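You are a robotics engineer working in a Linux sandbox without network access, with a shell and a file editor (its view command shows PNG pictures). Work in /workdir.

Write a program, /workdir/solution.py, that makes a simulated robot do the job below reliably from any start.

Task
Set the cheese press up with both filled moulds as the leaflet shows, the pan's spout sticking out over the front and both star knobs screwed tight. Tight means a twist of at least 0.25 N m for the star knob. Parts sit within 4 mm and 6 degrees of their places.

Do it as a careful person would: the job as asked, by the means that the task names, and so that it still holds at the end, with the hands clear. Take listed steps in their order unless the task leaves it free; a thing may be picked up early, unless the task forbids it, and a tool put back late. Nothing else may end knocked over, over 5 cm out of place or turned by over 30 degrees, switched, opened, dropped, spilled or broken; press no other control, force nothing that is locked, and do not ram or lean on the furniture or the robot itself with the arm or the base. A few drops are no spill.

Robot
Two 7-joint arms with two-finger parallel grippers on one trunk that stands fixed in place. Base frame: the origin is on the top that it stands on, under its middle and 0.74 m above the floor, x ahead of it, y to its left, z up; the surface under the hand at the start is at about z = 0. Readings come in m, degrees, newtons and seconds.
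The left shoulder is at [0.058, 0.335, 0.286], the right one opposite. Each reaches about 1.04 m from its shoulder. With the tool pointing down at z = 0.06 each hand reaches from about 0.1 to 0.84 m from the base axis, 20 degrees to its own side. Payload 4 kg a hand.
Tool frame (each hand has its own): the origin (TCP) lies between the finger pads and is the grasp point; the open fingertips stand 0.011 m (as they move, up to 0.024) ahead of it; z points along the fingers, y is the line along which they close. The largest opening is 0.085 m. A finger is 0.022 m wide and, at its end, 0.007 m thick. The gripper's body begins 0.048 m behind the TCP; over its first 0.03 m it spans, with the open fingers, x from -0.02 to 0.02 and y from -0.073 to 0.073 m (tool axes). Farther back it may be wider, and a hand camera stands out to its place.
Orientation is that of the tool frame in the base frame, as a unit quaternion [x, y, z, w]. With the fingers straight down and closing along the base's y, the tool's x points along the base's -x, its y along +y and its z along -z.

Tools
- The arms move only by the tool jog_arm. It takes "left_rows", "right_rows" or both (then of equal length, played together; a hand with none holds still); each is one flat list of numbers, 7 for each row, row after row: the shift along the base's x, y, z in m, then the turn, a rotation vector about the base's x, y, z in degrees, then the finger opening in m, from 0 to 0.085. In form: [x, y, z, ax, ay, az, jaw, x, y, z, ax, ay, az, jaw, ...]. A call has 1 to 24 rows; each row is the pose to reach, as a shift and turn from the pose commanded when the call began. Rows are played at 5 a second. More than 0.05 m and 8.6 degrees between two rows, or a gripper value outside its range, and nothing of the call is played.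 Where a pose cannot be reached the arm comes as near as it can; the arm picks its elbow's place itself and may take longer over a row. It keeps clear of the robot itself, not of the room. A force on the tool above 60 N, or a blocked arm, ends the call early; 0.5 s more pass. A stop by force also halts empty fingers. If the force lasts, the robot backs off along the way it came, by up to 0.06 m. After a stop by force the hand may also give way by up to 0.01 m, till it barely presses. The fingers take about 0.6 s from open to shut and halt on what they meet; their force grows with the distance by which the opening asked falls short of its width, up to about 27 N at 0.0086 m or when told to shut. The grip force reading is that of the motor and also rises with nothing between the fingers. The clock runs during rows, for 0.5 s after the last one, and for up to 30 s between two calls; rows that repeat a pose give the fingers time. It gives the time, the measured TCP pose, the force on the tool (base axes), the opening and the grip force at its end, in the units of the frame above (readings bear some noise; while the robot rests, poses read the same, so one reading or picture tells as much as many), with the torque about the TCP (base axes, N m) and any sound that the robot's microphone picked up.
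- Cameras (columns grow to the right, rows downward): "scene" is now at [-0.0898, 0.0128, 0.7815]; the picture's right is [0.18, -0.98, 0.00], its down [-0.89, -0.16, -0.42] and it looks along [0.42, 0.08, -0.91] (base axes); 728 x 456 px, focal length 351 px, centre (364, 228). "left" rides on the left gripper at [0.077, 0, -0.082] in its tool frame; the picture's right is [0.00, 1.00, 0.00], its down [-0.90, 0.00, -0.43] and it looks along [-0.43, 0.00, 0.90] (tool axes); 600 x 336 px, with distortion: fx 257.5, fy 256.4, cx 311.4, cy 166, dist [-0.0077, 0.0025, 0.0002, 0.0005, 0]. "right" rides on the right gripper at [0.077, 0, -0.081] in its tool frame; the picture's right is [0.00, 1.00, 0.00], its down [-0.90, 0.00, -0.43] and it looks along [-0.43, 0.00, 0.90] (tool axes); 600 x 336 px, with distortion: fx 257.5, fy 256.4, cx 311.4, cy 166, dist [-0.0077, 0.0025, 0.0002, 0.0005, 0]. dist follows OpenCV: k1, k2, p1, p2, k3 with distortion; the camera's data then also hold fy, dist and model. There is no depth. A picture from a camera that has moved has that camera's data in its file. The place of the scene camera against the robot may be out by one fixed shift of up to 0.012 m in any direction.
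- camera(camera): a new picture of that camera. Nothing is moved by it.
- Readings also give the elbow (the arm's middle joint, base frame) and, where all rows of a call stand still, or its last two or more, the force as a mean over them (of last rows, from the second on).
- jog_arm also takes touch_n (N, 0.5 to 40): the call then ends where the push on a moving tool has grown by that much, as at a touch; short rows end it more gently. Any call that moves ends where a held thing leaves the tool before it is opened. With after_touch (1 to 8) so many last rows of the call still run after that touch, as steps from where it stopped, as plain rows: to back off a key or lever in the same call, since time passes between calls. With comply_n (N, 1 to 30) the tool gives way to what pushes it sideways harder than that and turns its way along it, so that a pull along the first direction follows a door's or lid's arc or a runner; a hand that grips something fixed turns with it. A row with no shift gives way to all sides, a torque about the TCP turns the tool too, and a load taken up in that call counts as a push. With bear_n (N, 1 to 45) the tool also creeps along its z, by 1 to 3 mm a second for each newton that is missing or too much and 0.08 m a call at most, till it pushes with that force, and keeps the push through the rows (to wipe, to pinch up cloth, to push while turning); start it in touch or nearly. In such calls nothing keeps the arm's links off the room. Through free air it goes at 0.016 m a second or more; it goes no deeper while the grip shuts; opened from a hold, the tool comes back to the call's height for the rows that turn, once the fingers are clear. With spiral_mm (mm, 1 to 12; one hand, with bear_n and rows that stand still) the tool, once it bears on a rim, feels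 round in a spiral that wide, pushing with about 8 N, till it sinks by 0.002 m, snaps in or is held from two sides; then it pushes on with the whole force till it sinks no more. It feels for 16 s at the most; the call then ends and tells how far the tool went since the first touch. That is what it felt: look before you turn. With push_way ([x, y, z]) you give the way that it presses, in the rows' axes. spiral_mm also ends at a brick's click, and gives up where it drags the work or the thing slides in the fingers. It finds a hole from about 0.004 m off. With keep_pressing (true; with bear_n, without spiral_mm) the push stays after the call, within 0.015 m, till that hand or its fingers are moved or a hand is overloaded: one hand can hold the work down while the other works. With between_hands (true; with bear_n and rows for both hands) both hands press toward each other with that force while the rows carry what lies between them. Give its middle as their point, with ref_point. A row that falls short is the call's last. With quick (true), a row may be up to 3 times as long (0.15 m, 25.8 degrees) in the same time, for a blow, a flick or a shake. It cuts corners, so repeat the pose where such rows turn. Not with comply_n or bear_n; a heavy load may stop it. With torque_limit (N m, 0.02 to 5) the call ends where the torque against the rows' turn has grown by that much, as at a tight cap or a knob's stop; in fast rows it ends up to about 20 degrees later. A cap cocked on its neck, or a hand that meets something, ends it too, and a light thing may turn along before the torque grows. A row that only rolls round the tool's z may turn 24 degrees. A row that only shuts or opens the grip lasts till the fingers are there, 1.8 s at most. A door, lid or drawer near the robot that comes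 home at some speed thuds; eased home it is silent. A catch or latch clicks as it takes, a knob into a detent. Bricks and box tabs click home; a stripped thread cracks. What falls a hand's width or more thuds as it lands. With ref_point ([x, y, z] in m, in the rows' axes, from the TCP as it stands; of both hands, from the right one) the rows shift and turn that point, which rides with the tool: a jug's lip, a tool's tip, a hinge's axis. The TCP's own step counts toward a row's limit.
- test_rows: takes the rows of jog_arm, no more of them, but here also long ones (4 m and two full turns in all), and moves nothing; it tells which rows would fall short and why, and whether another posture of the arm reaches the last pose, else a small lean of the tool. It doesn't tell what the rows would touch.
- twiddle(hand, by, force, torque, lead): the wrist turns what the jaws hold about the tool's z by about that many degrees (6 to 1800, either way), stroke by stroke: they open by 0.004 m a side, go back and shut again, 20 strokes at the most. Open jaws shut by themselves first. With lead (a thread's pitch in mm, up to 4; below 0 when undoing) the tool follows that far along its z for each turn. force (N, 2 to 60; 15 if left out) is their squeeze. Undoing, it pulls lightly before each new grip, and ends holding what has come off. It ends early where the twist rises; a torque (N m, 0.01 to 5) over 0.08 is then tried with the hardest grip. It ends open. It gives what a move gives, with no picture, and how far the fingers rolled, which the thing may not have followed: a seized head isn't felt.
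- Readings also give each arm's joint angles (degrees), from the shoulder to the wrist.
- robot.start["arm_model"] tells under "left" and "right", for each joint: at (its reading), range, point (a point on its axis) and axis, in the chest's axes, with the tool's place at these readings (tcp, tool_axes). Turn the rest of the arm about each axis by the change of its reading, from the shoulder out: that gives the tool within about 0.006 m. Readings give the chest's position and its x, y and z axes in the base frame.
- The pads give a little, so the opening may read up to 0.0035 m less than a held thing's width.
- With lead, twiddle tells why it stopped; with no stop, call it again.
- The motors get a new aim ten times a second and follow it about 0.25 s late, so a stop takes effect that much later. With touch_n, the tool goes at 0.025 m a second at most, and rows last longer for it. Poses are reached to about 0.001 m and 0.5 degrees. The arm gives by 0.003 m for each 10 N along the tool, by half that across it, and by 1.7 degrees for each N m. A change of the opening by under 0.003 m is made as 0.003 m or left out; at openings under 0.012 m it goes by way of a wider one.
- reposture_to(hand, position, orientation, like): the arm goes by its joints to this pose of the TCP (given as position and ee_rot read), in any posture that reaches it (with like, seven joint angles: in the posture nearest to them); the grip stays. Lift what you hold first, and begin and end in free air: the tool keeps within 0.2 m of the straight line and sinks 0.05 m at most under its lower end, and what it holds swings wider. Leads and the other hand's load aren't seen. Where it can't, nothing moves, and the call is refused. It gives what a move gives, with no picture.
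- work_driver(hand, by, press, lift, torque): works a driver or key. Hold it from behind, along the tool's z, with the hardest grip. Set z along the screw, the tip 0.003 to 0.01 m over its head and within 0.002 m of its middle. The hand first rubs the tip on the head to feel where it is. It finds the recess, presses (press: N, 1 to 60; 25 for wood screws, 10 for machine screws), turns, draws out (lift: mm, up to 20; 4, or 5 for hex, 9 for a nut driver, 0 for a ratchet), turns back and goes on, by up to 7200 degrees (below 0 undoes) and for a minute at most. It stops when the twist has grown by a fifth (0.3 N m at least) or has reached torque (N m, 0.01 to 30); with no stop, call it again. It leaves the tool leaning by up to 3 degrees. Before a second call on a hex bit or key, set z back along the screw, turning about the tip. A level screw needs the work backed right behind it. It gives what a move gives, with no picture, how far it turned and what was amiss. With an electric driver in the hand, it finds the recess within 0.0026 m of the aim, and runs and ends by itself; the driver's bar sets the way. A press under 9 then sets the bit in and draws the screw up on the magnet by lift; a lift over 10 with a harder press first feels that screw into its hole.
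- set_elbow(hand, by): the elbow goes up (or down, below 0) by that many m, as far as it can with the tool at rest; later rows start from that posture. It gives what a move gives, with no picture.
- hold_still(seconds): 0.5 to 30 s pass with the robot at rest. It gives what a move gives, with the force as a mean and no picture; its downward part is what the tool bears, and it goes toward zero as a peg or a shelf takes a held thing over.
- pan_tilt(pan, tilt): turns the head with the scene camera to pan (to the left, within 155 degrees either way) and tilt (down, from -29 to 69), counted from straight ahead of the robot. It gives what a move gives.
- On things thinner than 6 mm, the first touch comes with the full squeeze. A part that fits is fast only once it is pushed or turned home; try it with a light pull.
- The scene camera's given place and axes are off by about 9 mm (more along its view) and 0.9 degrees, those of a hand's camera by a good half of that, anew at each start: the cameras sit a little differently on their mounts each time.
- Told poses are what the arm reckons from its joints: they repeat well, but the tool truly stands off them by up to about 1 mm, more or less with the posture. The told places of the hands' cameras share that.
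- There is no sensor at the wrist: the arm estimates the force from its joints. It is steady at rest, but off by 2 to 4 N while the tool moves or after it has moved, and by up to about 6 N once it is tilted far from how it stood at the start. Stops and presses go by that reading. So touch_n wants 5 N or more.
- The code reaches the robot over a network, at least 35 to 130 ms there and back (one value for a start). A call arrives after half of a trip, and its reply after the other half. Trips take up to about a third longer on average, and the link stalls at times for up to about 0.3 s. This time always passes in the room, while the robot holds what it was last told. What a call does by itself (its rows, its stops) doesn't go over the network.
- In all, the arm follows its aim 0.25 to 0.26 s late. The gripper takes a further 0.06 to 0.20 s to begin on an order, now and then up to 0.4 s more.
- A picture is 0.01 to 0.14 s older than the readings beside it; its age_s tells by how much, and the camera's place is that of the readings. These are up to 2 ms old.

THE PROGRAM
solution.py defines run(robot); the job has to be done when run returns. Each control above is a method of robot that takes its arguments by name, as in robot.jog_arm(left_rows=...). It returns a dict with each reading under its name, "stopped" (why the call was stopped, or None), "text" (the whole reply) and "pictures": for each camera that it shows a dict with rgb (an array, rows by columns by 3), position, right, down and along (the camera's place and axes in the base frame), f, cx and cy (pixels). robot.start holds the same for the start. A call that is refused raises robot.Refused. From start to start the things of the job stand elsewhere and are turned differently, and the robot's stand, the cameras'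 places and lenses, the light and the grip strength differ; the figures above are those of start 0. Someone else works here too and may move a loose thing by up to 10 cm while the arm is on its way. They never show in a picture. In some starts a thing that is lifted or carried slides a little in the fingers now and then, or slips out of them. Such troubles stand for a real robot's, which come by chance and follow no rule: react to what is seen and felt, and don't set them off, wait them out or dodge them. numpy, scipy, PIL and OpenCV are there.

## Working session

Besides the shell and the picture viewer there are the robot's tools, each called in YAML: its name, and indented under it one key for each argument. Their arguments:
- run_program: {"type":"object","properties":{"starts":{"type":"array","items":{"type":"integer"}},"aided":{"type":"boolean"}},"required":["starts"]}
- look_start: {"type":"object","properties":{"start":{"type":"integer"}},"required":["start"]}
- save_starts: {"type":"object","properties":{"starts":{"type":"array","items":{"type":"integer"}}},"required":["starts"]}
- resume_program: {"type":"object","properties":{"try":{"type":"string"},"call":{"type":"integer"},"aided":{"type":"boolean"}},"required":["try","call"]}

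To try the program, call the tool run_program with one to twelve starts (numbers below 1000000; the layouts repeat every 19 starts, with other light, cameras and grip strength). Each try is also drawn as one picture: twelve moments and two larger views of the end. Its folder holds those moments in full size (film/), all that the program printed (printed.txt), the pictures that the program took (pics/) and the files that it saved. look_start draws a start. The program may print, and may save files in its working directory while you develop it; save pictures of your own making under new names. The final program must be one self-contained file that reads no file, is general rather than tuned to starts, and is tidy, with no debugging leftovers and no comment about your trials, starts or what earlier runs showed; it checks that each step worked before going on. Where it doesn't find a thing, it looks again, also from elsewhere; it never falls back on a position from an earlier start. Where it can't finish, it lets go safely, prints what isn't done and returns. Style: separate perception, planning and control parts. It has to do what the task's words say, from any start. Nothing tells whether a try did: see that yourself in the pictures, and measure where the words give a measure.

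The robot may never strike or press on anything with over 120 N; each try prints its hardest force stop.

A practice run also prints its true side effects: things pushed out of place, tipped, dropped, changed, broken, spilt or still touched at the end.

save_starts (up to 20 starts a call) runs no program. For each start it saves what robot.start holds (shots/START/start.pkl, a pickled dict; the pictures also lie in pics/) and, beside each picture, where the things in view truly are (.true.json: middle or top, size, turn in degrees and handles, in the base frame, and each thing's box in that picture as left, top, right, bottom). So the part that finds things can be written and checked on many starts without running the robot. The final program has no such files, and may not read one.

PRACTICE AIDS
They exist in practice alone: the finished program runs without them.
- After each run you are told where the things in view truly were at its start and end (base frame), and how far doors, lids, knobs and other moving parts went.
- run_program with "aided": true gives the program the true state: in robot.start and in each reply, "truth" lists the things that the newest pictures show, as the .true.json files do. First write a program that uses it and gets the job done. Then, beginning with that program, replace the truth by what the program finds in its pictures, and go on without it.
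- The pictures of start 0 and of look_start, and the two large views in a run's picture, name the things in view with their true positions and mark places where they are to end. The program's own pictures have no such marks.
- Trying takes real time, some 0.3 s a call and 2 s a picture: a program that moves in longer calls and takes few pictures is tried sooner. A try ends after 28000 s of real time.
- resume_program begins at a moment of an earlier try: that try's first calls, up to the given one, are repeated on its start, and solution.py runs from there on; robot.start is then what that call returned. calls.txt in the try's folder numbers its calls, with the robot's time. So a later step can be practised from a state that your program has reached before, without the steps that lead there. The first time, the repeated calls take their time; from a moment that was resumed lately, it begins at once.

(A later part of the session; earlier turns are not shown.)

```bash
cd /workdir && cat src/e_planning.py src/g_control.py
```

```text
# ======================================================================================
# Planning
# ======================================================================================

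DOWN = frame(tilt=(180, 0, 0))
EYE_IN_TOOL = np.array([77.0, 0.0, -82.0])
GAZE_IN_TOOL = unit(np.array([-0.33, 0.0, 0.94]))
MARGINS = (2, 4, 7, 11, 16)
HIGHEST = 560.0


def tool_frame(place):
    """The tool's pose for a place: x, y, z, the bearing of its camera's side, and its lean about x and y."""
    return frame(place[:3], place[3], (place[4], place[5], 0)) @ DOWN


def place_of(hand, tool, roll_near=0.0):
    """The place for a tool pose, with its bearing wound so that the wrist's roll is near `roll_near`."""
    upright = tool @ DOWN
    middle = bearing(wrist_of(tool) - SHOULDERS[hand]) + roll_near
    return np.array([*tool[:3, 3], middle + wrapped(yaw_of(upright) - middle), *tilt_from(UP, upright[:3, 2])[:2]])


def parking(hand):
    return tool_frame((290, HANDS[hand] * 610, 300, HANDS[hand] * 50, 0, 0))


def beyond(value, limit, scale):
    return (np.maximum(value - limit, 0) / scale) ** 2


def strain(hand, tools):
    """How awkward tool poses are for an arm with its elbow up; from about 4 on they are out of reach."""
    reach = wrist_of(tools) - SHOULDERS[hand]
    distance, out = length(reach), unit(reach * [1, 1, 0])
    lift = np.arcsin(reach[..., 2] / distance) + np.arccos(
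        np.clip((UPPER_ARM**2 + distance**2 - FOREARM**2) / (2 * UPPER_ARM * distance), -1, 1)
    )
    forearm = unit(reach - UPPER_ARM * (out * np.cos(lift)[..., None] + UP * np.sin(lift)[..., None]))
    pointing = tools[..., :3, 2]
    bend = np.degrees(np.arccos(np.clip((forearm * pointing).sum(-1), -1, 1)))
    roll = np.degrees(np.arccos(np.clip((unit(np.cross(pointing, forearm)) * tools[..., :3, 1]).sum(-1), -1, 1)))
    swing = HANDS[hand] * bearing(reach)
    return (
        beyond(300, distance, 25) + beyond(distance, 680, 24) + beyond(190, length(reach[..., :2]), 45)
        + beyond(bend, 100, 10) + beyond(25, bend, 18) + beyond(roll, 110, 28)
        + beyond(-55, swing, 25) + beyond(swing, 100, 25) + 0.1 * (roll / 90) ** 2
    )


def clearance(relief, tool, opening):
    """The room that the hand has at a pose and on its way straight down to it; 0 if it touches something."""
    skin = hand_skin(round(opening))
    points = carry(tool, skin)
    behind_tips = tip_reach(opening) - skin[:, 2]
    room = 0
    for margin in MARGINS:
        if (points[:, 2] - np.minimum(margin, 0.3 * behind_tips) < relief.under(points, margin)).any():
            break
        room = margin
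    return room


@functools.cache
def hand_skin(opening):
    return np.vstack([solid.skin(np.clip(solid.half.mean() * 0.7, 7, 20)) for solid in hand_solids(opening)])


def crowding(room):
    """The cost of having only so much room."""
    return np.inf if room == 0 else 6.0 / room - 6.0 / MARGINS[-1]


def in_between(start, end, step, turn):
    """Places from one to another, without the first, at most `step` mm and `turn` degrees apart."""
    count = max(length(end[:3] - start[:3]) / step, length(end[3:] - start[3:]) / turn)
    return np.linspace(start, end, max(1, int(np.ceil(count))) + 1)[1:]


def tool_frames(places):
    turns = Rotation.from_rotvec(at_height(places[:, 4:], 0), degrees=True)
    turns = turns * Rotation.from_rotvec(places[:, 3:4] * UP, degrees=True)
    poses = np.tile(np.eye(4), (len(places), 1, 1))
    poses[:, :3, :3], poses[:, :3, 3] = turns.as_matrix(), places[:, :3]
    return poses @ DOWN


def routes(hand, start, goal, hull, relief, loaded):
    """Ways from one place to another as lists of corner places, the best first.

    `hull` holds points of the hand and its load in the tool frame. A load travels low.
    """
    margin, headroom, floor = (10, 14, 30) if loaded else (22, 25, 95)

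    def spread_out(places):
        tools = tool_frames(places)
        return np.einsum("nij,kj->nki", tools[:, :3, :3], hull) + tools[:, None, :3, 3] * [1, 1, 0]

    ends = spread_out(np.array([start, goal]))

    def lowest(one, other):
        points = spread_out(np.vstack([one, in_between(one, other, 14, 5)]))
        from_ends = np.minimum(length(points - ends[0]), length(points - ends[1]))
        ground = np.where(from_ends > 2 * margin, relief.under(points, margin), relief.under(points, 4))
        return (np.maximum(ground + headroom, floor) - points[..., 2]).max()

    def lifted(place, z):
        return np.array([*place[:2], z, *place[3:]])

    def way_by(via):
        if via is None:
            z = lowest(start, goal)
            return [start, lifted(start, max(z, start[2])), lifted(goal, max(z, goal[2])), goal]
        first, second = lowest(start, via), lowest(via, goal)
        if not loaded:
            first = second = max(first, second, (start[2] + goal[2]) / 2)
        return [start, lifted(start, max(first, start[2])), lifted(via, first), lifted(via, second),
                lifted(goal, max(second, goal[2])), goal]

    def cost(way):
        places = np.vstack([in_between(a, b, 30, 12) for a, b in itertools.pairwise(way)])
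        awkward = np.maximum(strain(hand, tool_frames(places)).max(), 0.5)
        heights = places[:, 2].max() + places[:, 2].mean()
        return len(places) / 40 + awkward + heights / (150 if loaded else 1500) + len(way) / 40

    ways = [way_by(None)]
    if length(goal[:2] - start[:2]) > 40 or abs(goal[3] - start[3]) > 40:
        spots = [ring(110, 8, (start[:2] + goal[:2]) / 2), ring(220, 8, (start[:2] + goal[:2]) / 2)]
        spots += [ring(radius, 8, goal[:2]) for radius in (75, 150) if loaded]
        for spot in np.vstack(spots):
            before, after = length(spot - start[:2]), length(goal[:2] - spot)
            for share in [before / (before + after)] + [0.0, 1.0] * loaded:
                ways.append(way_by(np.array([*spot, 0, *(start + share * (goal - start))[3:]])))
    return sorted((way for way in ways if max(place[2] for place in way) < HIGHEST), key=cost)


def viewpoint(hand, target, distance, slant, relief, wish=None):
    """A tool pose whose camera looks at a point from a distance, about `slant` off the vertical; None if none.

    `wish` gives a further cost for a pose.
    """
    sight = EYE_IN_TOOL + distance * GAZE_IN_TOOL
    choices = []
    for yaw, pitch in itertools.product(range(0, 360, 15), range(-30, 76, 15)):
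        tool = frame(yaw=yaw) @ frame(tilt=(0, -pitch, 0)) @ DOWN
        tool[:3, 3] = target - tool[:3, :3] @ sight
        off_vertical = length(tilt_from(-UP, tool[:3, :3] @ GAZE_IN_TOOL))
        cost = strain(hand, tool) + ((off_vertical - slant) / 27) ** 2 + (pitch / 90) ** 2
        choices.append((cost + (wish(tool) if wish else 0), tool))
    for cost, tool in sorted(choices, key=lambda choice: choice[0]):
        if cost < 5 and clearance(relief, raised(tool, -15), WIDEST) == MARGINS[-1]:
            return tool
    return None


# ---- Grasps --------------------------------------------------------------------------


@dataclass
class Hold:
    """Where a kind of part is pinched: at which spots (x, y, bearing of the hand's camera side), and how."""

    spots: list
    floor: float
    width: float
    openings: tuple


LEANS = (0, 12, -12, 24, -24, 35, -35)

# The height of the TCP over a knob's underside while it is screwed on.
KNOB_DEPTH = 31.0

HOLDS = {
    PAN: Hold([(x, 54.5, yaw) for x in (0, 25, -25) for yaw in (0, 180)], 6.5, 3, (24, 14)),
    GRID: Hold([(0, 0, 90), (0, 0, -90)], 12, 10, (26,)),
    MOULD: Hold([(*spot, bearing(spot) + s * 90) for spot in ring(40.5, 24) for s in SIDES], 45, 4, (22, 14)),
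    FOLLOWER: Hold([(0, 0, yaw) for yaw in ANY_SPIN], 18, 30, (44, 38)),
    BEAM: Hold([(0, 0, 0), (0, 0, 180)], 3.5, 40, (56, 48)),
    WASHER: Hold([(0, 0, yaw) for yaw in ANY_SPIN], -0.4, 29, (42, 37)),
    KNOB: Hold([(*spot, bearing(spot) + s * 90) for spot in ring(2, 5) for s in SIDES], 9.5, 46, (60, 55)),
}

# For parts on their side: the height at which they are pinched, and how far the fingertips reach past it.
WAISTS = {WASHER: (3.0, 5.0), KNOB: (20.0, 8.0)}


@dataclass
class Grasp:
    """The tool's pose in the part's frame, and the jaws' opening before and while they hold."""

    pose: np.ndarray
    opening: float
    width: float
    cost: float


def grasps(kind, upright=False):
    hold = HOLDS[kind]
    for (x, y, yaw), lean, opening in itertools.product(hold.spots, (0,) if upright else LEANS, hold.openings):
        # A leaning finger reaches a flat part only with its lower corner.
        aside = -np.clip(lean / 3, -8, 8) if kind is WASHER else 0.0
        z = hold.floor + (11 - abs(aside)) * np.sin(np.radians(abs(lean)))
        pose = frame((x, y, z), yaw) @ frame(tilt=(0, -lean, 0)) @ DOWN @ frame((-aside, 0, -tip_reach(hold.width)))
        cost = (lean / (14 if kind is WASHER else 22)) ** 2 + 0.4 * (opening < hold.openings[0]) + (kind is PAN) * abs(x) / 40
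        yield Grasp(pose, opening, hold.width, cost)


def cross_grasps(part):
    """Grasps across a small part that lies on its side, with the fingers closing along a level line."""
    if part.kind not in WAISTS or tilt_of(part.pose) < 30:
        return
    hold, (waist, depth) = HOLDS[part.kind], WAISTS[part.kind]
    middle = frame(carry(part.pose, UP * waist), bearing(part.pose[:3, 2]))
    for share, yaw, opening in itertools.product((0.35, 0.5, 0.65), (0, 180), hold.openings):
        tool = middle @ frame(yaw=yaw, tilt=(0, share * tilt_of(part.pose), 0)) @ DOWN
        tool = tool @ frame((0, 0, depth - tip_reach(hold.width)))
        cost = 4 * abs(share - 0.5) + 0.4 * (opening < hold.openings[0])
        yield Grasp(inverse(part.pose) @ tool, opening, hold.width, cost)


@dataclass
class Transfer:
    """Which hand takes a part by which grasp to which pose."""

    hand: str
    grasp: Grasp
    goal: np.ndarray
    cost: float


def roll_of(hand, tools):
    return wrapped(bearing(tools[..., :3, 0]) - bearing(wrist_of(tools) - SHOULDERS[hand]))


def with_roll(hand, roll):
    """A cost for tool poses that keeps the wrist near one roll."""
    return lambda tool: ((roll_of(hand, tool) - roll) / 25) ** 2


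def with_sight(points, solids):
    """A cost for tool poses whose camera has one of the solids between itself and the points."""
    return lambda tool: 6 * hidden(points, carry(tool, EYE_IN_TOOL), solids).mean()


def clear_of(part, grasp):
    """How far over a grasp the fingertips are just above the part."""
    tips = carry(part.pose @ grasp.pose, lattice([-11, 11], [-grasp.opening / 2, grasp.opening / 2], [25]))
    return part.skin(10)[:, 2].max() - tips[..., 2].min()


def transfers(part, choice, goal, spins, relief, screwing=False):
    """Ways to take a part by one of a choice of grasps to a goal, which may be turned by any of the spins."""
    goals = np.array([goal @ frame(yaw=spin) for spin in spins])
    drafts = []
    for hand, grasp in itertools.product(HANDS, choice):
        take, puts = part.pose @ grasp.pose, goals @ grasp.pose
        taking = grasp.cost + max(strain(hand, take), strain(hand, raised(take, 110)))
        putting = strain(hand, puts) + np.abs(roll_of(hand, puts) - roll_of(hand, take)) / 400
        if screwing:
            putting += ((roll_of(hand, puts) - 85) / 40) ** 2
        drafts += [(taking + cost, hand, grasp, index) for index, cost in enumerate(putting) if taking + cost < 14]

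    @functools.cache
    def crowded(opening, *tool):
        return crowding(clearance(relief, np.reshape(tool, (4, 4)), opening))

    found = []
    for cost, hand, grasp, index in sorted(drafts, key=lambda draft: draft[0]):
        if len(found) >= 12 and cost > found[11].cost:
            break
        for pose in (part.pose, goals[index]):
            if cost < np.inf:
                cost += crowded(grasp.opening, *(pose @ grasp.pose).round(2).ravel())
        if cost < np.inf:
            bisect.insort(found, Transfer(hand, grasp, goals[index], cost), key=lambda transfer: transfer.cost)
    return found[:12]


def resting_places(part, relief):
    """Poses just over the free table, within easy reach, where a part can be put down to be taken anew."""
    spots = lattice(np.arange(200, 621, 20), np.arange(-500, 501, 20)).reshape(-1, 2)
    room = relief.under(spots[:, None] + np.vstack([ring(part.kind.size + 25, 24), ring(part.kind.size / 2, 12)]), 16)
    spots = spots[room.max(1) == 0]
    poses = []
    for spot in sorted(spots, key=lambda spot: length(spot - part.at[:2]) + abs(spot[0] - 420) + abs(spot[1]) / 3):
        if len(poses) < 5 and all(length(spot - pose[:2, 3]) > 70 for pose in poses):
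            poses.append(frame((*spot, 10)))
    return poses


# ---- The places of the parts ---------------------------------------------------------


@dataclass(eq=False)
class Seat:
    """A part's place: `x` along the press and `z` over the table. Its way in begins at the height `mouth`."""

    kind: Kind
    x: float
    z: float
    mouth: float
    within: "Seat | None" = None
    part: "Thing | None" = None
    done: bool = False

    def nominal(self, press):
        return press.pose @ frame((self.x, 0, self.z))

    def pose(self, press):
        """The pose to aim at; a part that goes into another one is aimed halfway to that part's true place."""
        if not self.within:
            return self.nominal(press)
        holder = self.within.nominal(press)
        error = inverse(holder) @ self.within.part.pose
        turn = 0 if self.within.kind.round else wrapped(2 * yaw_of(error)) / 2
        return holder @ frame((*error[:2, 3] / 2, 0), turn / 2) @ inverse(holder) @ self.nominal(press)

    def holds(self, part, press):
        """Whether a part sits in this place; a knob may be anywhere on its thread."""
        error = inverse(self.nominal(press)) @ part.pose
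        askew = min(abs(wrapped(yaw_of(error) - spin)) for spin in self.kind.spins) * (len(self.kind.spins) < 3)
        highest = 2.5 + (self.kind is KNOB) * (self.mouth - self.z - 2.5)
        play = 3.4 if self.kind is FOLLOWER else 2.7
        return length(error[:2, 3]) < play and -2.5 < error[2, 3] < highest and max(tilt_of(error), askew) < 3.5


def leaflet_steps():
    """The seats in the order of the leaflet."""
    pan = Seat(PAN, 0, 30, 36)
    grid = Seat(GRID, 0, 34, 52, pan)
    moulds = [Seat(MOULD, -s * MOULD_X, 40, 46, grid) for s in SIDES]
    followers = [Seat(FOLLOWER, mould.x, 78, 102, mould) for mould in moulds]
    washers = [Seat(WASHER, s * POST_X, 141, POST_TOP) for s in SIDES]
    knobs = [Seat(KNOB, s * POST_X, 147, POST_TOP) for s in SIDES]
    return [pan, grid, *moulds, *followers, Seat(BEAM, 0, 119, POST_TOP), *washers, *knobs]


# ======================================================================================
# Control
# ======================================================================================

TOUCH = 7.0
THREAD_PITCH = 1.5
TWIST = 0.46


class Impasse(Exception):
    """The job cannot be finished."""


class Setback(Exception):
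    """A step did not work out; it may be tried again."""


class OutOfReach(Setback):
    """An arm cannot get to where it should."""


class Loss(Setback):
    """A part is not where it was thought to be."""

    def __init__(self, part, message):
        super().__init__(message)
        self.part = part


class Rig:
    """The robot, with its newest readings."""

    def __init__(self, robot):
        self.robot, self.readings = robot, robot.start
        self.cameras = {name: Camera() for name in ("scene", *HANDS)}
        self.arms = {hand: Arm(self, hand) for hand in HANDS}

    def ask(self, control, **arguments):
        try:
            return getattr(self.robot, control)(**arguments)
        except self.robot.Refused as refusal:
            raise Setback(f"{control} was refused: {refusal}") from refusal

    def call(self, control, **arguments):
        self.readings = self.ask(control, **arguments)
        return self.readings

    def view_of(self, name, picture):
        solids = list(ROBOT_STAND)
        for hand, arm in self.arms.items():
            shape = finger_solids(arm.opening) if hand == name else hand_solids(arm.opening)
            solids += [solid.moved(arm.tool) for solid in shape] + arm_solids(hand, arm.elbow, arm.tool)
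        return View(self.cameras[name], picture, solids)

    def look(self, name):
        self.call("hold_still", seconds=0.5)
        return self.view_of(name, self.ask("camera", camera=name)["pictures"][name])


class Arm:
    """One arm. `aim` is the pose and `jaw` the opening that it was last told to take."""

    def __init__(self, rig, hand):
        self.rig, self.hand = rig, hand
        self.aim, self.jaw = self.tool, min(self.opening, WIDEST)
        self.load = self.grip = self.least_opening = None

    def reading(self, name):
        return np.array(self.rig.readings[f"{self.hand}_{name}"], float)

    @property
    def tool(self):
        pose = frame(self.reading("position") * 1000)
        pose[:3, :3] = Rotation.from_quat(self.reading("ee_rot")).as_matrix()
        return pose

    @property
    def opening(self):
        return float(self.reading("gripper_width")) * 1000

    @property
    def elbow(self):
        return self.reading("elbow") * 1000

    @property
    def place(self):
        """The place of the aim, wound as the wrist is."""
        roll = -HANDS[self.hand] * self.reading("joint angles")[6]
        return place_of(self.hand, self.aim, np.clip(roll, -120, 120))

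    def _rows(self, tools):
        rows, previous = [], np.zeros(3)
        for tool in tools:
            turn = turn_between(self.aim, tool)
            previous = min(turn, turn - 360 * unit(turn), key=lambda choice: length(choice - previous))
            rows += [*(tool[:3, 3] - self.aim[:3, 3]) / 1000, *previous, self.jaw / 1000]
        return {f"{self.hand}_rows": [float(number) for number in rows]}

    def play(self, tools, **options):
        """Runs through poses; tells whether a touch ended that. Any other stop, and a lost load, is a Setback."""
        for first in range(0, len(tools), 24):
            batch = tools[first : first + 24]
            stopped = self.rig.call("jog_arm", **self._rows(batch), **options)["stopped"] or ""
            self.aim = self.tool if stopped or "bear_n" in options else batch[-1]
            if self.load:
                self.load.pose = self.tool @ self.grip
                if "left the tool" in stopped or self.opening < self.least_opening:
                    lost, self.load = self.load, None
                    raise Loss(lost, f"the {lost.kind.name} slipped out of the {self.hand} hand")
            if "asked" in stopped:
                return True
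            if stopped:
                raise Setback(f"the {self.hand} arm was stopped: {stopped}")
        return False

    def reaches(self, way):
        places = np.vstack([in_between(a, b, 250, 60) for a, b in itertools.pairwise(way)])
        try:
            return "every row is in reach" in self.rig.ask("test_rows", **self._rows(tool_frames(places[:24])))["text"]
        except Setback:
            return False

    def follow(self, way):
        """Goes along a way, with a moment's rest at each corner, so as not to cut it."""
        step, turn = (26, 6) if self.load else (44, 8)
        places = []
        for start, end in itertools.pairwise(way):
            if np.abs(end - start).max() > 0.05:
                places += places[-1:] + list(in_between(start, end, step, turn))
        if places:
            self.play(tool_frames(np.array(places)))

    def go(self, tool, step=20.0, **options):
        """Goes straight to a nearby pose, by the shortest turn; tells whether a touch ended that."""
        start, end = self.place, place_of(self.hand, tool)
        end[3] = start[3] + wrapped(end[3] - start[3])
        return self.play(tool_frames(in_between(start, end, step, 6)), **options)

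    def settle(self, tool):
        """Goes to a nearby pose and takes out what the arm then still lacks."""
        self.go(tool)
        for _ in range(2):
            if length(self.tool[:3, 3] - tool[:3, 3]) < 0.45 and length(turn_between(self.tool, tool)) < 0.25:
                break
            self.aim = self.tool
            self.go(tool)

    def straighten(self):
        """Brings the elbow back over the shoulder; for use at the parking place."""
        if abs(self.reading("joint angles")[2]) > 20:
            self.rig.call(
                "reposture_to",
                hand=self.hand,
                position=(self.aim[:3, 3] / 1000).tolist(),
                orientation=Rotation.from_matrix(self.aim[:3, :3]).as_quat().tolist(),
                like=[-50, 9, 0, 99, 0, 73, 0],
            )
            self.aim = self.tool

    def set_jaw(self, opening):
        if opening != self.jaw:
            self.jaw = opening
            self.play([self.aim])

    def lower(self, tool):
        """Goes down to a pose, but stops at a touch; gives the height that is then left."""
        self.go(tool, step=5.0, touch_n=TOUCH)
        return self.tool[2, 3] - tool[2, 3]

    def feel_in(self, width):
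        """Feels round for the hole that the load has missed, and lets it sink in."""
        down = [0.0, 0.0, -1.0]
        rows = self._rows([self.aim] * 2)
        self.rig.call("jog_arm", **rows, bear_n=TOUCH, spiral_mm=width, push_way=down)
        self.aim = self.tool
        self.play([self.aim])

    def take(self, part, grasp):
        """Shuts the fingers on a part and checks the width that they find."""
        self.set_jaw(0.0)
        if not max(grasp.width - 4, 1.2) < self.opening < grasp.width + 4:
            width = self.opening
            self.set_jaw(grasp.opening)
            raise Loss(part, f"the {self.hand} hand found {width:.0f} mm instead of the {part.kind.name}")
        self.load, self.grip, self.least_opening = part, inverse(grasp.pose), 0.5 * self.opening

    def release(self, opening):
        self.load = None
        self.set_jaw(opening)

    def turn_load(self, angle):
        """Turns the load about its own axis while bearing lightly on it."""
        start = self.aim @ self.grip
        angles = np.linspace(0, angle, int(abs(angle) / 7.5) + 2)[1:]
        self.play([start @ frame(yaw=angle) @ inverse(self.grip) for angle in angles[:24]], bear_n=4)

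    def load_is_fast(self):
        """Tries the load with a light pull."""
        start = self.aim
        self.go(raised(start, 1.0))
        fast = self.go(raised(start, 7.0), step=1.0, touch_n=TOUCH - 1)
        self.aim = self.tool
        self.go(start, step=2.0)
        return fast

    def twiddle(self, angle):
        """Screws on what lies between the jaws; gives the angle rolled and whether the full twist was reached."""
        reply = self.rig.call("twiddle", hand=self.hand, by=angle, lead=THREAD_PITCH, torque=TWIST, force=25)
        self.aim, self.jaw = self.tool, min(self.opening, WIDEST)
        stopped = reply["stopped"] or ""
        if stopped and "torque asked" not in stopped:
            raise Setback(f"screwing was stopped: {stopped}")
        return float(reply["fingers rolled"]), bool(stopped)
```

```bash
cd /workdir && cat src/d_scene.py; cat dev/build.py; cat dev/ed.py
```

```text
# ---- What is known of the table ------------------------------------------------------

STOCK = {PEG_BOARD: 1, BEAM: 1, PAN: 1, GRID: 1, MOULD: 2, FOLLOWER: 2, KNOB: 2, WASHER: 2}

# Heights on which a part may lie flat: table, peg board, press, pan, grid, curd, follower, beam.
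LEVELS = np.array([0, 8, 30, 34, 40, 78, 90, 141.0])


def around(point, radius):
    return tuple((max(low, middle - radius), min(high, middle + radius)) for middle, (low, high) in zip(point, WORK_AREA))


def nearest_views(views, point, count=7):
    showing = [view for view in views if view.project(point)[1]
               and not hidden(point[None], view.pose[:3, 3], view.robot_solids)[0]]
    return sorted(showing, key=lambda view: length(view.pose[:3, 3] - point) / view.focal[0])[:count]


def upright_guesses(kind, pose):
    """First guesses, each with its freedom, for a thing whose pattern was seen at a pose."""
    if kind is MOULD:
        return [(nudged(pose, (*shift, 0)), LEVEL) for shift in [(0, 0), *ring(20, 4)]]
    if kind is KNOB:
        return [(raised(pose, 4) @ frame(yaw=spin), FREE) for spin in (0, 24, 48)]
    if kind is WASHER:
        leaning = [(nudged(pose, 6 * UP, (*tilt, 0)), FREE) for tilt in ring(25, 4)]
        return [(pose, LEVEL), (raised(pose, 8), FREE), *leaning]
    return [(pose, LEVEL)]


def toppled_guesses(kind, pose):
    """First guesses for a small part that has fallen on its side."""
    tilts = {KNOB: ring(60, 12), WASHER: np.vstack([ring(55, 8), ring(85, 8)])}.get(kind, [])
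    middle = UP * kind.height / 2
    return [(frame(pose[:3, 3] + 14 * UP, bearing(tilt) - 126, (*tilt, 0)) @ frame(-middle), FREE) for tilt in tilts]


def landed(kind, pose, relief):
    """The pose in which a part comes to rest if it sinks from a level pose on to what stands under it."""
    sole = Thing(kind, np.eye(4)).skin(8)
    sole = carry(pose, sole[sole[:, 2] < 0.1])
    plane = np.column_stack([np.ones(len(sole)), sole[:, :2] - pose[:2, 3]])
    slopes = (-0.7, 0.7)
    z, *slope = optimize.linprog([1, 0, 0], -plane, -relief.under(sole), bounds=[(0, None), slopes, slopes]).x
    return frame((*pose[:2, 3], z), yaw_of(pose), tilt_from(UP, np.array([-slope[0], -slope[1], 1])))


def scattered_guesses(kind, pose, relief):
    """First guesses all round the pose from which a part fell, for when its colour does not give it away."""
    if kind.size < 100:
        step = kind.size * 0.6
        moves = [frame((*shift, 0)) for shift in lattice(*[np.arange(-3, 4) * step] * 2).reshape(-1, 2)]
    else:
        moves = [frame((0, shift, 0), turn) for shift in range(-80, 81, 20) for turn in range(-24, 25, 8)]
    level = frame(pose[:3, 3], yaw_of(pose))
    return [(landed(kind, level @ move, relief), FREE) for move in sorted(moves, key=lambda move: length(move[:3, 3]))]


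def face_spout(pan, views):
    """Turns a pan's pose by half a turn if the spout shows on its other side."""
    spout = lattice([-5, 0, 5], [-64, -71, -78], [6]).reshape(-1, 3)
    poses = [pan.pose, pan.pose @ frame(yaw=180)]
    pan.pose = max(poses, key=lambda pose: sum(view.colour_share("white glare", carry(pose, spout)) for view in views))


class Scene:
    """The things on the table, as last seen, and the spots where a closer look did not bear a find out."""

    def __init__(self):
        self.press = None
        self.things = []
        self.disappointments = []

    def of_kind(self, kind):
        return [thing for thing in self.things if thing.kind is kind]

    @property
    def screens(self):
        """The things whose colours would mislead a search."""
        return self.of_kind(LEAFLET) + self.of_kind(BRUSH)

    def without(self, *things):
        return [thing for thing in self.things if thing not in things]

    def forget(self, thing):
        self.things = self.without(thing)

    def room(self):
        """The wall, which stands right behind the leaflet and the other things."""
        depths = [leaflet.at[0] + 105 for leaflet in self.of_kind(LEAFLET)]
        depths += [thing.skin(40)[:, 0].max() + 14 for thing in self.without(*self.screens)]
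        return [box((max(depths), 1000), (-1000, 1000), (0, 1500))] if self.of_kind(LEAFLET) else []

    def get_bearings(self, views):
        """Finds the leaflet and the press roughly; tells whether the press shows."""
        leaflets = [Thing(LEAFLET, pose) for pose in suspects(LEAFLET.pattern, views, count=1)]
        self.things, self.press = leaflets or self.of_kind(LEAFLET), None
        poses = suspects(PRESS.pattern, views, self.things, count=3)
        if poses:
            press, match = best_fit(PRESS, poses, views[:1], self.things, reaches=COARSE)
            if match.share > 0.35:
                # The press is the same from both sides; its y axis shall point away from the robot.
                self.press = Thing(PRESS, frame(press.at, wrapped(2 * (yaw_of(press.pose) + 90)) / 2 - 90))
                self.things.append(self.press)
        return self.press is not None

    def calibrate(self, views):
        """Finds the press and the errors of the cameras' mounts together; tells whether that worked."""
        distant = [view for view in views if length(view.pose[:3, 3] - self.press.at) > 325]
        fit({self.press: LEVEL}, distant, self.things, COARSE, mounts=True)
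        return fit({self.press: LEVEL}, views, self.things, mounts=True, postures=True)[self.press].share > 0.65

    def take_stock(self, views):
        """Finds all things round the press."""
        rough = self.of_kind(LEAFLET)
        self.things = [self.press] + [Thing(BRUSH, pose) for pose in suspects(BRUSH.pattern, views, count=1, least=0.4)]
        if not self.find(LEAFLET, views):
            self.things += rough
        for kind, count in STOCK.items():
            while len(self.of_kind(kind)) < count and self.find(kind, views):
                pass

    def refine(self, views):
        """Fits the cameras' mounts and all things that stand level together."""
        level = {thing: LEVEL for thing in self.things if thing not in self.screens and tilt_of(thing.pose) < 1}
        fit(level, views, self.things, FINE[2:], mounts=True, postures=True)

    def relief(self):
        return Relief([solid for thing in self.things for solid in thing.solids])

    def suspects(self, kind, views, area, base=0, any_colour=False):
        """Poses where a kind's pattern shows, and where no known thing stands."""
        pattern = replace(kind.pattern, colours=" ".join(COLOURS)) if any_colour else kind.pattern
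        relief, twins = self.relief(), self.of_kind(kind)
        poses = [pose for pose in suspects(pattern, views, self.screens, area, base, 40)
                 if base - kind.size < relief.under(pose[:3, 3], 16) and relief.under(pose[:3, 3]) < base + 12
                 and not any(apart(pose, twin.pose) < kind.size and abs(twin.at[2] - base) < 30 for twin in twins)]
        return poses[: 12 if kind is WASHER else 4]

    def find(self, kind, views, area=WORK_AREA):
        """Looks for one more thing of a kind that stands on the table, and adds it; None if there is none."""
        guesses = [guess for pose in self.suspects(kind, views, area) for guess in upright_guesses(kind, pose)]
        return self.add_best(kind, guesses, views, 0.45 if kind is LEAFLET else 0.5)

    def find_any_way(self, kind, views, area, least, fell_from=None):
        """Like `find`, for a part that may lie on other things or on its side."""
        relief = self.relief()

        def guesses():
            for base, any_colour in ((0, False), (32, False), (60, False), (95, False), (141, False), (0, True)):
                poses = self.suspects(kind, views, area, base, any_colour)
                for pose in poses[: 3 if base else None]:
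                    yield from upright_guesses(kind, pose)
                    yield landed(kind, pose, relief), FREE
                for pose in poses[: 1 if base else 3]:
                    yield from toppled_guesses(kind, pose)
            if fell_from is not None:
                yield from scattered_guesses(kind, fell_from, relief)

        return self.add_best(kind, guesses(), views, least)

    def add_best(self, kind, guesses, views, least):
        """Fits from first guesses, and adds the most credible thing if its merit is over `least`."""
        best = None
        for pose, freedom in guesses:
            near = nearest_views(views, carry(pose, UP * kind.height / 2))
            thing = Thing(kind, pose)
            if not near or fit({thing: freedom}, near[:4], (), COARSE[:4])[thing].share < 0.15:
                continue
            match = fit({thing: freedom}, near, self.things, FINE)[thing]
            merit = match.found / (match.expected + 10) - self.doubt(thing, near)
            if merit > least and self.is_possible(thing):
                best, least = (thing, near), merit
            if least > 0.76:
                break
        if best:
            if kind is PAN:
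                face_spout(*best)
            self.things.append(best[0])
            self.lay_flat(*best)
        return best and best[0]

    def doubt(self, thing, views):
        """What speaks against a find: its tilt, a wrong colour, and earlier disappointments at that spot."""
        points = carry(thing.pose, thing.kind.pattern.inside)
        discoloured = max(view.colour_share(thing.kind.pattern.colours, points) for view in views) < 0.3
        disappointments = sum(length(thing.at - spot) < 12 for spot in self.disappointments)
        return min(tilt_of(thing.pose), 16) / 200 + 0.2 * discoloured + 0.12 * disappointments

    def is_possible(self, thing):
        """A thing must be outside the other things, and a part must rest on something."""
        skin = thing.skin(8)
        if skin[:, 2].min() < -6 or any(thing.overlaps(other) for other in self.things):
            return False
        ground = [TABLE, *ROBOT_STAND, *(solid for other in self.things for solid in other.solids)]
        return thing.kind is LEAFLET or (within(skin - 10 * UP, ground) & ~within(skin + 6 * UP, ground)).any()

    def lay_flat(self, thing, views):
        """A thing that seems to lie about flat on a known height is taken to lie exactly so."""
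        level = LEVELS[np.abs(LEVELS - thing.at[2]).argmin()]
        rise = thing.kind.size * np.sin(np.radians(tilt_of(thing.pose)))
        if abs(level - thing.at[2]) < 3.9 and rise < 3.2 + thing.kind.size / 100 and tilt_of(thing.pose) < 90:
            middle = carry(thing.pose, UP * thing.kind.height * 0.7)
            thing.pose = frame((*middle[:2], level), yaw_of(thing.pose))
            fit({thing: LEVEL}, views, self.things, FINE[1:])

    def confirm(self, thing, views, earlier=()):
        """Fits a thing near where it was, also to earlier views; tells whether the new views show it there."""
        others, freedom = self.without(thing), LEVEL if tilt_of(thing.pose) < 0.1 else FREE / 6
        seen, _ = best_fit(thing.kind, [thing.pose], [*earlier, *views], others, freedom, COARSE[1:])
        there = self.match(seen, views, others).share > 0.38
        if there:
            thing.pose = seen.pose
        else:
            self.disappointments.append(thing.at)
        return there

    @staticmethod
    def match(thing, views, others):
        return fit({thing: FIXED}, views, others, (2,))[thing]

    def review(self, views, things):
        """Follows those of the things that have been moved."""
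        for thing in things:
            if thing.kind in STOCK and thing.kind is not WASHER:
                match = fit({thing: FIXED}, views, self.things, (3,))[thing]
                if match.expected > 25 and match.share < 0.3:
                    self.forget(thing)
                    found = self.find(thing.kind, views, around(thing.at, 130))
                    if found:
                        thing.pose = found.pose
                        self.forget(found)
                    self.things.append(thing)

    def anchor(self, view, fixed):
        """Corrects a view by things that are known; gives the move from the told to the corrected frame."""
        before = view.pose
        fit({thing: FIXED for thing in fixed}, [view], self.things, FINE[1:], postures=True)
        return view.pose @ inverse(before)

    def fit_held(self, part, views, tool, grip):
        """Fits a part that was taken by a grip, and may have slid since; tells whether it was made out."""
        others, axes = self.without(part), tool[:3, :3]
        part.pose = tool @ grip
        seen, match = best_fit(part.kind, [part.pose], views, others, HELD_FAST, FINE, axes)
        slides = [((0, 0, 0), 0)]
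        if match.share < 0.7:
            slides += [((x, 0, z), turn) for x in (-6, 0, 6) for z in (0, 6) for turn in (-8, 0, 8)]
        pinch = tool @ frame((0, 0, 15))
        guesses = [pinch @ frame(shift, tilt=(0, turn, 0)) @ inverse(pinch) @ part.pose for shift, turn in slides]
        slid, better = best_fit(part.kind, guesses, views, others, HELD_LOOSELY, COARSE, axes)
        if better.share > match.share + 0.05 + length(tilt_from(slid.pose[:3, 2], seen.pose[:3, 2])) / (3 * part.kind.size):
            seen, match = slid, better
        if match.share > 0.4:
            part.pose = seen.pose
        return match.share > 0.4
import glob,sys
src=''.join(open(f).read() for f in sorted(glob.glob('/workdir/src/*.py')))
open('/workdir/dev/sol.py','w').write(src)
extra=''.join(open('/workdir/dev/'+f).read() for f in sys.argv[1:] if f!='final')
if len(sys.argv)>1: open('/workdir/solution.py','w').write(src+extra)
A,B,C,D,E_,G,H=['/workdir/src/'+f for f in('a_geometry.py','b_models.py','c_perception.py','d_scene.py','e_planning.py','g_control.py','h_job.py')]
def sub(f,a,b):
    s=open(f).read(); assert s.count(a)==1,(f,a,s.count(a)); open(f,'w').write(s.replace(a,b))
def between(f,a,b,new):
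    s=open(f).read(); i=s.index(a); j=s.index(b,i+1) if b else len(s); open(f,'w').write(s[:i]+new+s[j:])
```

```bash
cd /workdir && cat src/b_models.py
```

```text
# ======================================================================================
# Models of the things and of the robot
# ======================================================================================

# Mixes of red, green and blue in which a material is lighter than what borders on it.
WARM = np.array([1.0, 0.0, -1.0])
GREENISH = np.array([-1.2, 1.8, -0.6])
REDDISH = np.array([0.7, -0.7, 0.0])
PALE = np.array([0.0, 0.15, 0.45])
INKY = np.array([-1.0, -0.2, 0.8])
# For edges that may be lighter on either side.
ANY_TINT = np.zeros(3)

# Colours as ranges of log(red / green), log(green / blue) and log(brightness), with the table as zero.
COLOURS = {
    "wood": ((0.15, 0.60), (0.27, 1.50), (-1.0, 9.0)),
    "bleached": ((0.03, 0.30), (0.15, 0.60), (0.45, 9.0)),
    "brass": ((0.00, 0.50), (0.53, 2.50), (-1.0, 9.0)),
    "curd": ((-0.03, 0.17), (0.17, 0.55), (0.0, 9.0)),
    "white": ((-0.08, 0.12), (-0.08, 0.16), (0.4, 9.0)),
    "green": ((-2.00, -0.22), (0.12, 1.50), (-2.0, 9.0)),
    "glare": ((-0.30, 0.14), (-0.30, 0.60), (0.55, 9.0)),
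    "yellow": ((0.05, 0.30), (0.70, 1.40), (-0.5, 9.0)),
    "red": ((0.68, 3.00), (-0.30, 0.50), (-1.3, 9.0)),
}


# Creases and the shaded edges at a thing's foot are less sharp than the outline of its top.
CREASE_WEIGHT, FOOT_WEIGHT = 0.3, 0.45


@dataclass
class Wall:
    """An upright wall of a thing, as points along its outline; its upper and lower edges show in pictures.

    The colour of its top may reach down the wall by `lip`.
    """

    outline: np.ndarray
    outward: np.ndarray
    z: tuple
    tint: np.ndarray
    foot: bool = True
    radius: float = 0.0
    weight: float = 1.0
    lip: float = 0.0

    def edges(self, eye):
        """Points on the edges that show to the eye, the directions along and across them, and their weights."""
        outward = at_height(self.outward, 0)
        along = np.cross(UP, outward)
        side_shows = ((eye[:2] - self.outline) * self.outward).sum(1) > 0
        found = []
        for z, sign in [(self.z[1], 1), (self.z[0], -1)][: 1 + self.foot]:
            points = at_height(self.outline, z)
            if (eye[2] - z) * sign > 0:
                points[side_shows, 2] -= sign * self.lip
                found.append((points, along, outward, np.where(side_shows, CREASE_WEIGHT, 1.0)))
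            else:
                ones = np.ones(side_shows.sum())
                found.append((points[side_shows], along[side_shows], np.outer(ones, UP * sign), ones * FOOT_WEIGHT))
        if 0 < 1.5 * self.radius < length(eye[:2]):
            for sign in (1, -1):
                side = frame(yaw=bearing(eye) + sign * np.degrees(np.arccos(self.radius / length(eye[:2]))))[:3, 0]
                points = stroke(*(side * self.radius + UP * z for z in self.z), 4)
                ones = np.ones(len(points))
                found.append((points, np.outer(ones, UP), np.outer(ones, side), ones))
        points, along, across, weights = (np.concatenate(column) for column in zip(*found))
        return points, along, across, weights * self.weight


def straight_wall(path, z, tint, foot=True, spacing=6):
    """A wall along a path that has the material on its left."""
    outline, outward = [], []
    for start, end in itertools.pairwise(path):
        points = stroke(start, end, spacing)
        outline.append(points)
        outward.append(np.tile(unit(np.array([end[1] - start[1], start[0] - end[0]], float)), (len(points), 1)))
    return Wall(np.vstack(outline), np.vstack(outward), z, tint, foot)


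def round_wall(radius, z, tint, foot=True, weight=1.0):
    count = int(np.clip(2.4 * radius, 32, 64))
    return Wall(ring(radius, count), ring(1, count), z, tint, foot, radius, weight)


def hole_wall(radius, z, tint, centre=(0, 0)):
    count = int(np.clip(2.4 * radius, 16, 64))
    return Wall(ring(radius, count, centre), -ring(1, count), z, tint, foot=False)


def star_wall(z, tint):
    outline = ring(STAR[0] + STAR[1] * np.cos(5 * np.linspace(0, 2 * np.pi, 60, endpoint=False)), 60)
    along = unit(np.roll(outline, -1, axis=0) - np.roll(outline, 1, axis=0))
    return Wall(outline, along @ [[0, -1], [1, 0]], z, tint)


@dataclass
class Pattern:
    """How a thing shows from above: points that have one of its colours, and points round it that have not."""

    colours: str
    inside: np.ndarray
    outside: np.ndarray
    cell: float
    yaws: tuple = (0,)


@dataclass(eq=False)
class Kind:
    """A kind of thing in its own frame, which has its origin under the middle and x along the long side.

    `size` is its reach from the middle, `spins` are the turns at which it fits its place.
    """

    name: str
    solids: list
    walls: list
    pattern: Pattern
    size: float
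    height: float
    spins: tuple = (0,)
    round: bool = False


def slab_pattern(colour, half_x, half_y, z, cell, yaws):
    inset = 1.6 * cell
    inside = np.vstack([border(half_x - inset, half_y - inset, 5 * cell), stroke((-half_x, 0), (half_x, 0), 50)])
    outside = border(half_x + 2 * cell, half_y + 2 * cell, 4 * cell)
    return Pattern(colour, at_height(inside, z), at_height(outside, z), cell, tuple(yaws))


POST_X, POST_TOP, MOULD_X = 140.0, 156.0, 56.0
STAR = (21.3, 2.4)
SIDES = (1, -1)
ANY_SPIN = tuple(range(0, 360, 15))

PRESS = Kind(
    "press",
    [box((-170, 170), (-68, 68), (0, 30))]
    + [cylinder(9, (30, 119), (s * POST_X, 0)) for s in SIDES]
    + [cylinder(5, (119, POST_TOP), (s * POST_X, 0)) for s in SIDES]
    + [box((s * 118.5, s * 124.5), (-40, 40), (30, 36)) for s in SIDES]
    + [box((s * 51, s * 101), (t * 58.5, t * 64.5), (30, 36)) for s in SIDES for t in SIDES],
    [straight_wall(corners(170.1, 68.1), (1.2, 28.6), WARM)],
    slab_pattern("wood", 170, 68, 30, 8, range(0, 180, 4)),
    size=183,
    height=POST_TOP,
)

PAN_LINING = [(-12, -53), *corners(113, 53)[3::-1], (12, -53)]
PAN = Kind(
    "whey pan",
    [box((-116, 116), (-56, 56), (0, 4)), box((-116, 116), (53, 56), (0, 22)), box((-14, 14), (-84, -56), (0, 4))]
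    + [box((s * 113, s * 116), (-56, 56), (0, 22)) for s in SIDES]
    + [box((s * 12, s * 116), (-56, -53), (0, 22)) for s in SIDES]
    + [box((s * 12, s * 14), (-84, -56), (0, 11)) for s in SIDES],
    [replace(straight_wall(PAN_LINING, (4, 22), INKY, False, 3), lip=1.3)]
    + [straight_wall([(s * 12, -70 + s * 13), (s * 12, -70 - s * 13)], (4, 11), INKY, False, 3) for s in SIDES],
    slab_pattern("white", 112, 52, 12, 6, range(0, 180, 5)),
    size=129,
    height=22,
)

GRID = Kind(
    "draining grid",
    [box((-111.5, 111.5), (-51.5, 51.5), (0, 6)), box((-5, 5), (-30, 30), (6, 30))],
    [straight_wall(corners(111.5, 51.5), (2.5, 6), GREENISH, spacing=4)],
    slab_pattern("green", 111.5, 51.5, 6, 5, range(0, 180, 4)),
    size=123,
    height=30,
    spins=(0, 180),
)

MOULD = Kind(
    "cheese mould",
    [cylinder(42, (0, 62), bore=39), cylinder(39, (0, 38))],
    [round_wall(42.2, (1.5, 62), PALE), hole_wall(39, (38, 62), PALE)],
    Pattern("curd", at_height(np.vstack([ring(8, 4), ring(26, 12)]), 46), at_height(ring(56, 16), 46), 4),
    size=42,
    height=62,
    spins=ANY_SPIN,
    round=True,
)

FOLLOWER = Kind(
    "follower",
    [cylinder(37.5, (0, 12)), cylinder(15, (12, 40))],
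    [round_wall(37.5, (2, 11.6), WARM), round_wall(14.7, (12, 39.6), ANY_TINT, foot=False, weight=0.3)],
    Pattern("wood bleached", at_height(np.vstack([ring(10, 4), ring(30, 16)]), 12), at_height(ring(46, 20), 12), 4),
    size=37.5,
    height=40,
    spins=ANY_SPIN,
    round=True,
)

BEAM = Kind(
    "beam",
    [box((-165, 165), (-20, 20), (0, 22))],
    [straight_wall(corners(165, 20), (0.6, 21.9), WARM, spacing=4)]
    + [hole_wall(6, (0, 22), WARM, (s * POST_X, 0)) for s in SIDES],
    slab_pattern("wood", 165, 20, 18, 6, range(0, 180, 3)),
    size=166,
    height=22,
    spins=(0, 180),
)

WASHER = Kind(
    "washer",
    [cylinder(14.5, (0, 6))],
    [round_wall(14.8, (2.5, 5.8), ANY_TINT, foot=False), hole_wall(5.5, (0, 5.5), ANY_TINT)],
    Pattern("brass glare", at_height(ring(10, 12), 6), at_height(np.vstack([ring(21, 12), ring(1, 3)]), 6), 2.5),
    size=14.5,
    height=6,
    spins=ANY_SPIN,
    round=True,
)

KNOB = Kind(
    "star knob",
    [cylinder(11, (0, 14)), cylinder(19, (14, 26))] + [cylinder(6, (15, 26), lobe) for lobe in ring(17.8, 5)],
    [star_wall((15.3, 26), REDDISH), round_wall(11, (1, 14), REDDISH)],
    Pattern("red", at_height(np.vstack([ring(5, 4), ring(15, 10)]), 26), at_height(ring(33, 12), 26), 3),
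    size=25,
    height=28,
    spins=ANY_SPIN,
)

PEG_BOARD = Kind(
    "peg board",
    [box((-85, 85), (-62.5, 62.5), (0, 8))],
    [straight_wall(corners(85, 62.5), (2, 8), WARM)],
    slab_pattern("wood bleached", 85, 62.5, 8, 5, range(0, 180, 5)),
    size=105,
    height=8,
)

BRUSH = Kind(
    "brush",
    [box((-90, 90), (-45, 45), (0, 90))],
    [],
    slab_pattern("yellow", 68, 24, 42, 8, range(0, 180, 10)),
    size=100,
    height=90,
)

LEAFLET_SLOPE = frame((0, 0, 132.5), tilt=(54.5, 0, 0))


@dataclass
class LeaningWall:
    """A wall whose own frame is tilted within the thing."""

    wall: Wall
    pose: np.ndarray

    @property
    def tint(self):
        return self.wall.tint

    def edges(self, eye):
        points, along, across, weights = self.wall.edges(carry(inverse(self.pose), eye))
        return carry(self.pose, points), along @ self.pose[:3, :3].T, across @ self.pose[:3, :3].T, weights


LEAFLET = Kind(
    "leaflet",
    [box((-210, 210), (-161, 161), (-2, 2)).moved(LEAFLET_SLOPE)],
    [LeaningWall(straight_wall(corners(210, 161), (-2, 2), PALE, False, 12), LEAFLET_SLOPE)],
    Pattern(
        "white",
        carry(LEAFLET_SLOPE, at_height(lattice(np.linspace(-195, 195, 7), [-145, -50, 50]).reshape(-1, 2), 0)),
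        carry(LEAFLET_SLOPE, at_height([(x, -185) for x in range(-200, 201, 50)]
                                       + [(s * 232, y) for s in SIDES for y in (-145, -50, 50)], 0)),
        8,
        tuple(range(-130, -49, 4)),
    ),
    size=230,
    height=265,
)


@dataclass(eq=False)
class Thing:
    kind: Kind
    pose: np.ndarray

    @property
    def at(self):
        return self.pose[:3, 3]

    @property
    def solids(self):
        return [solid.moved(self.pose) for solid in self.kind.solids]

    def skin(self, spacing, grown=0.0):
        return np.vstack([solid.grown(grown).skin(spacing) for solid in self.solids])

    def overlaps(self, other):
        return within(self.skin(8, grown=-3), [solid.grown(-1.5) for solid in other.solids]).any()


HANDS = {"left": 1, "right": -1}
SHOULDERS = {hand: np.array([59.0, side * 333.0, 286.0]) for hand, side in HANDS.items()}
UPPER_ARM, FOREARM, WRIST_TO_TCP = 421.0, 314.0, 309.5
WIDEST = 85.0

TABLE = box((-500, 1500), (-1500, 1500), (-50, 0))
ROBOT_STAND = [
    cylinder(47, (0, 60)),
    box((-50, 66), (-30, 30), (60, 106)),
    rod(24, (-8, 0, 110), (-95, 0, 620)),
    *(cylinder(52, (0, 300), (60, side * 330)) for side in SIDES),
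]


def tip_reach(opening):
    """How far the fingertips stand ahead of the TCP."""
    return np.sqrt(57.0**2 - (opening / 2 - 5) ** 2) - 32.0


def finger_solids(opening):
    """The two fingers with their links, in the tool frame."""
    gap, tip = opening / 2, tip_reach(opening)
    return [
        solid
        for s in SIDES
        for solid in (
            box((-11, 11), (s * gap, s * (gap + 7)), (tip - 38, tip)),
            box((-11, 11), (s * (gap + 7), s * (gap + 13.5)), (tip - 42, tip - 6)),
            box((-14, 14), (s * gap, s * (gap + 25)), (tip - 45, tip - 38)),
            box((-15, 15), (s * gap, s * (gap + 35)), (tip - 62, tip - 45)),
            box((-20, 20), (0, s * (gap / 2 + 56)), (-98, tip - 62)),
        )
    ]


HAND_BODY = [
    cylinder(40, (-160, -78)),
    box((-56, -30), (-22, 22), (-127, -79)),
    cylinder(48, (-340, -160)),
    box((30, 95), (-47, 47), (-205, -150)),
]
HAND_CAMERA = box((38, 101), (-23, 23), (-128, -78))


def hand_solids(opening):
    return finger_solids(opening) + HAND_BODY + [HAND_CAMERA]


def wrist_of(tool):
    return tool[..., :3, 3] - WRIST_TO_TCP * tool[..., :3, 2]


def arm_solids(hand, elbow, tool):
    return [rod(62, SHOULDERS[hand], elbow), rod(56, elbow, wrist_of(tool))]
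```

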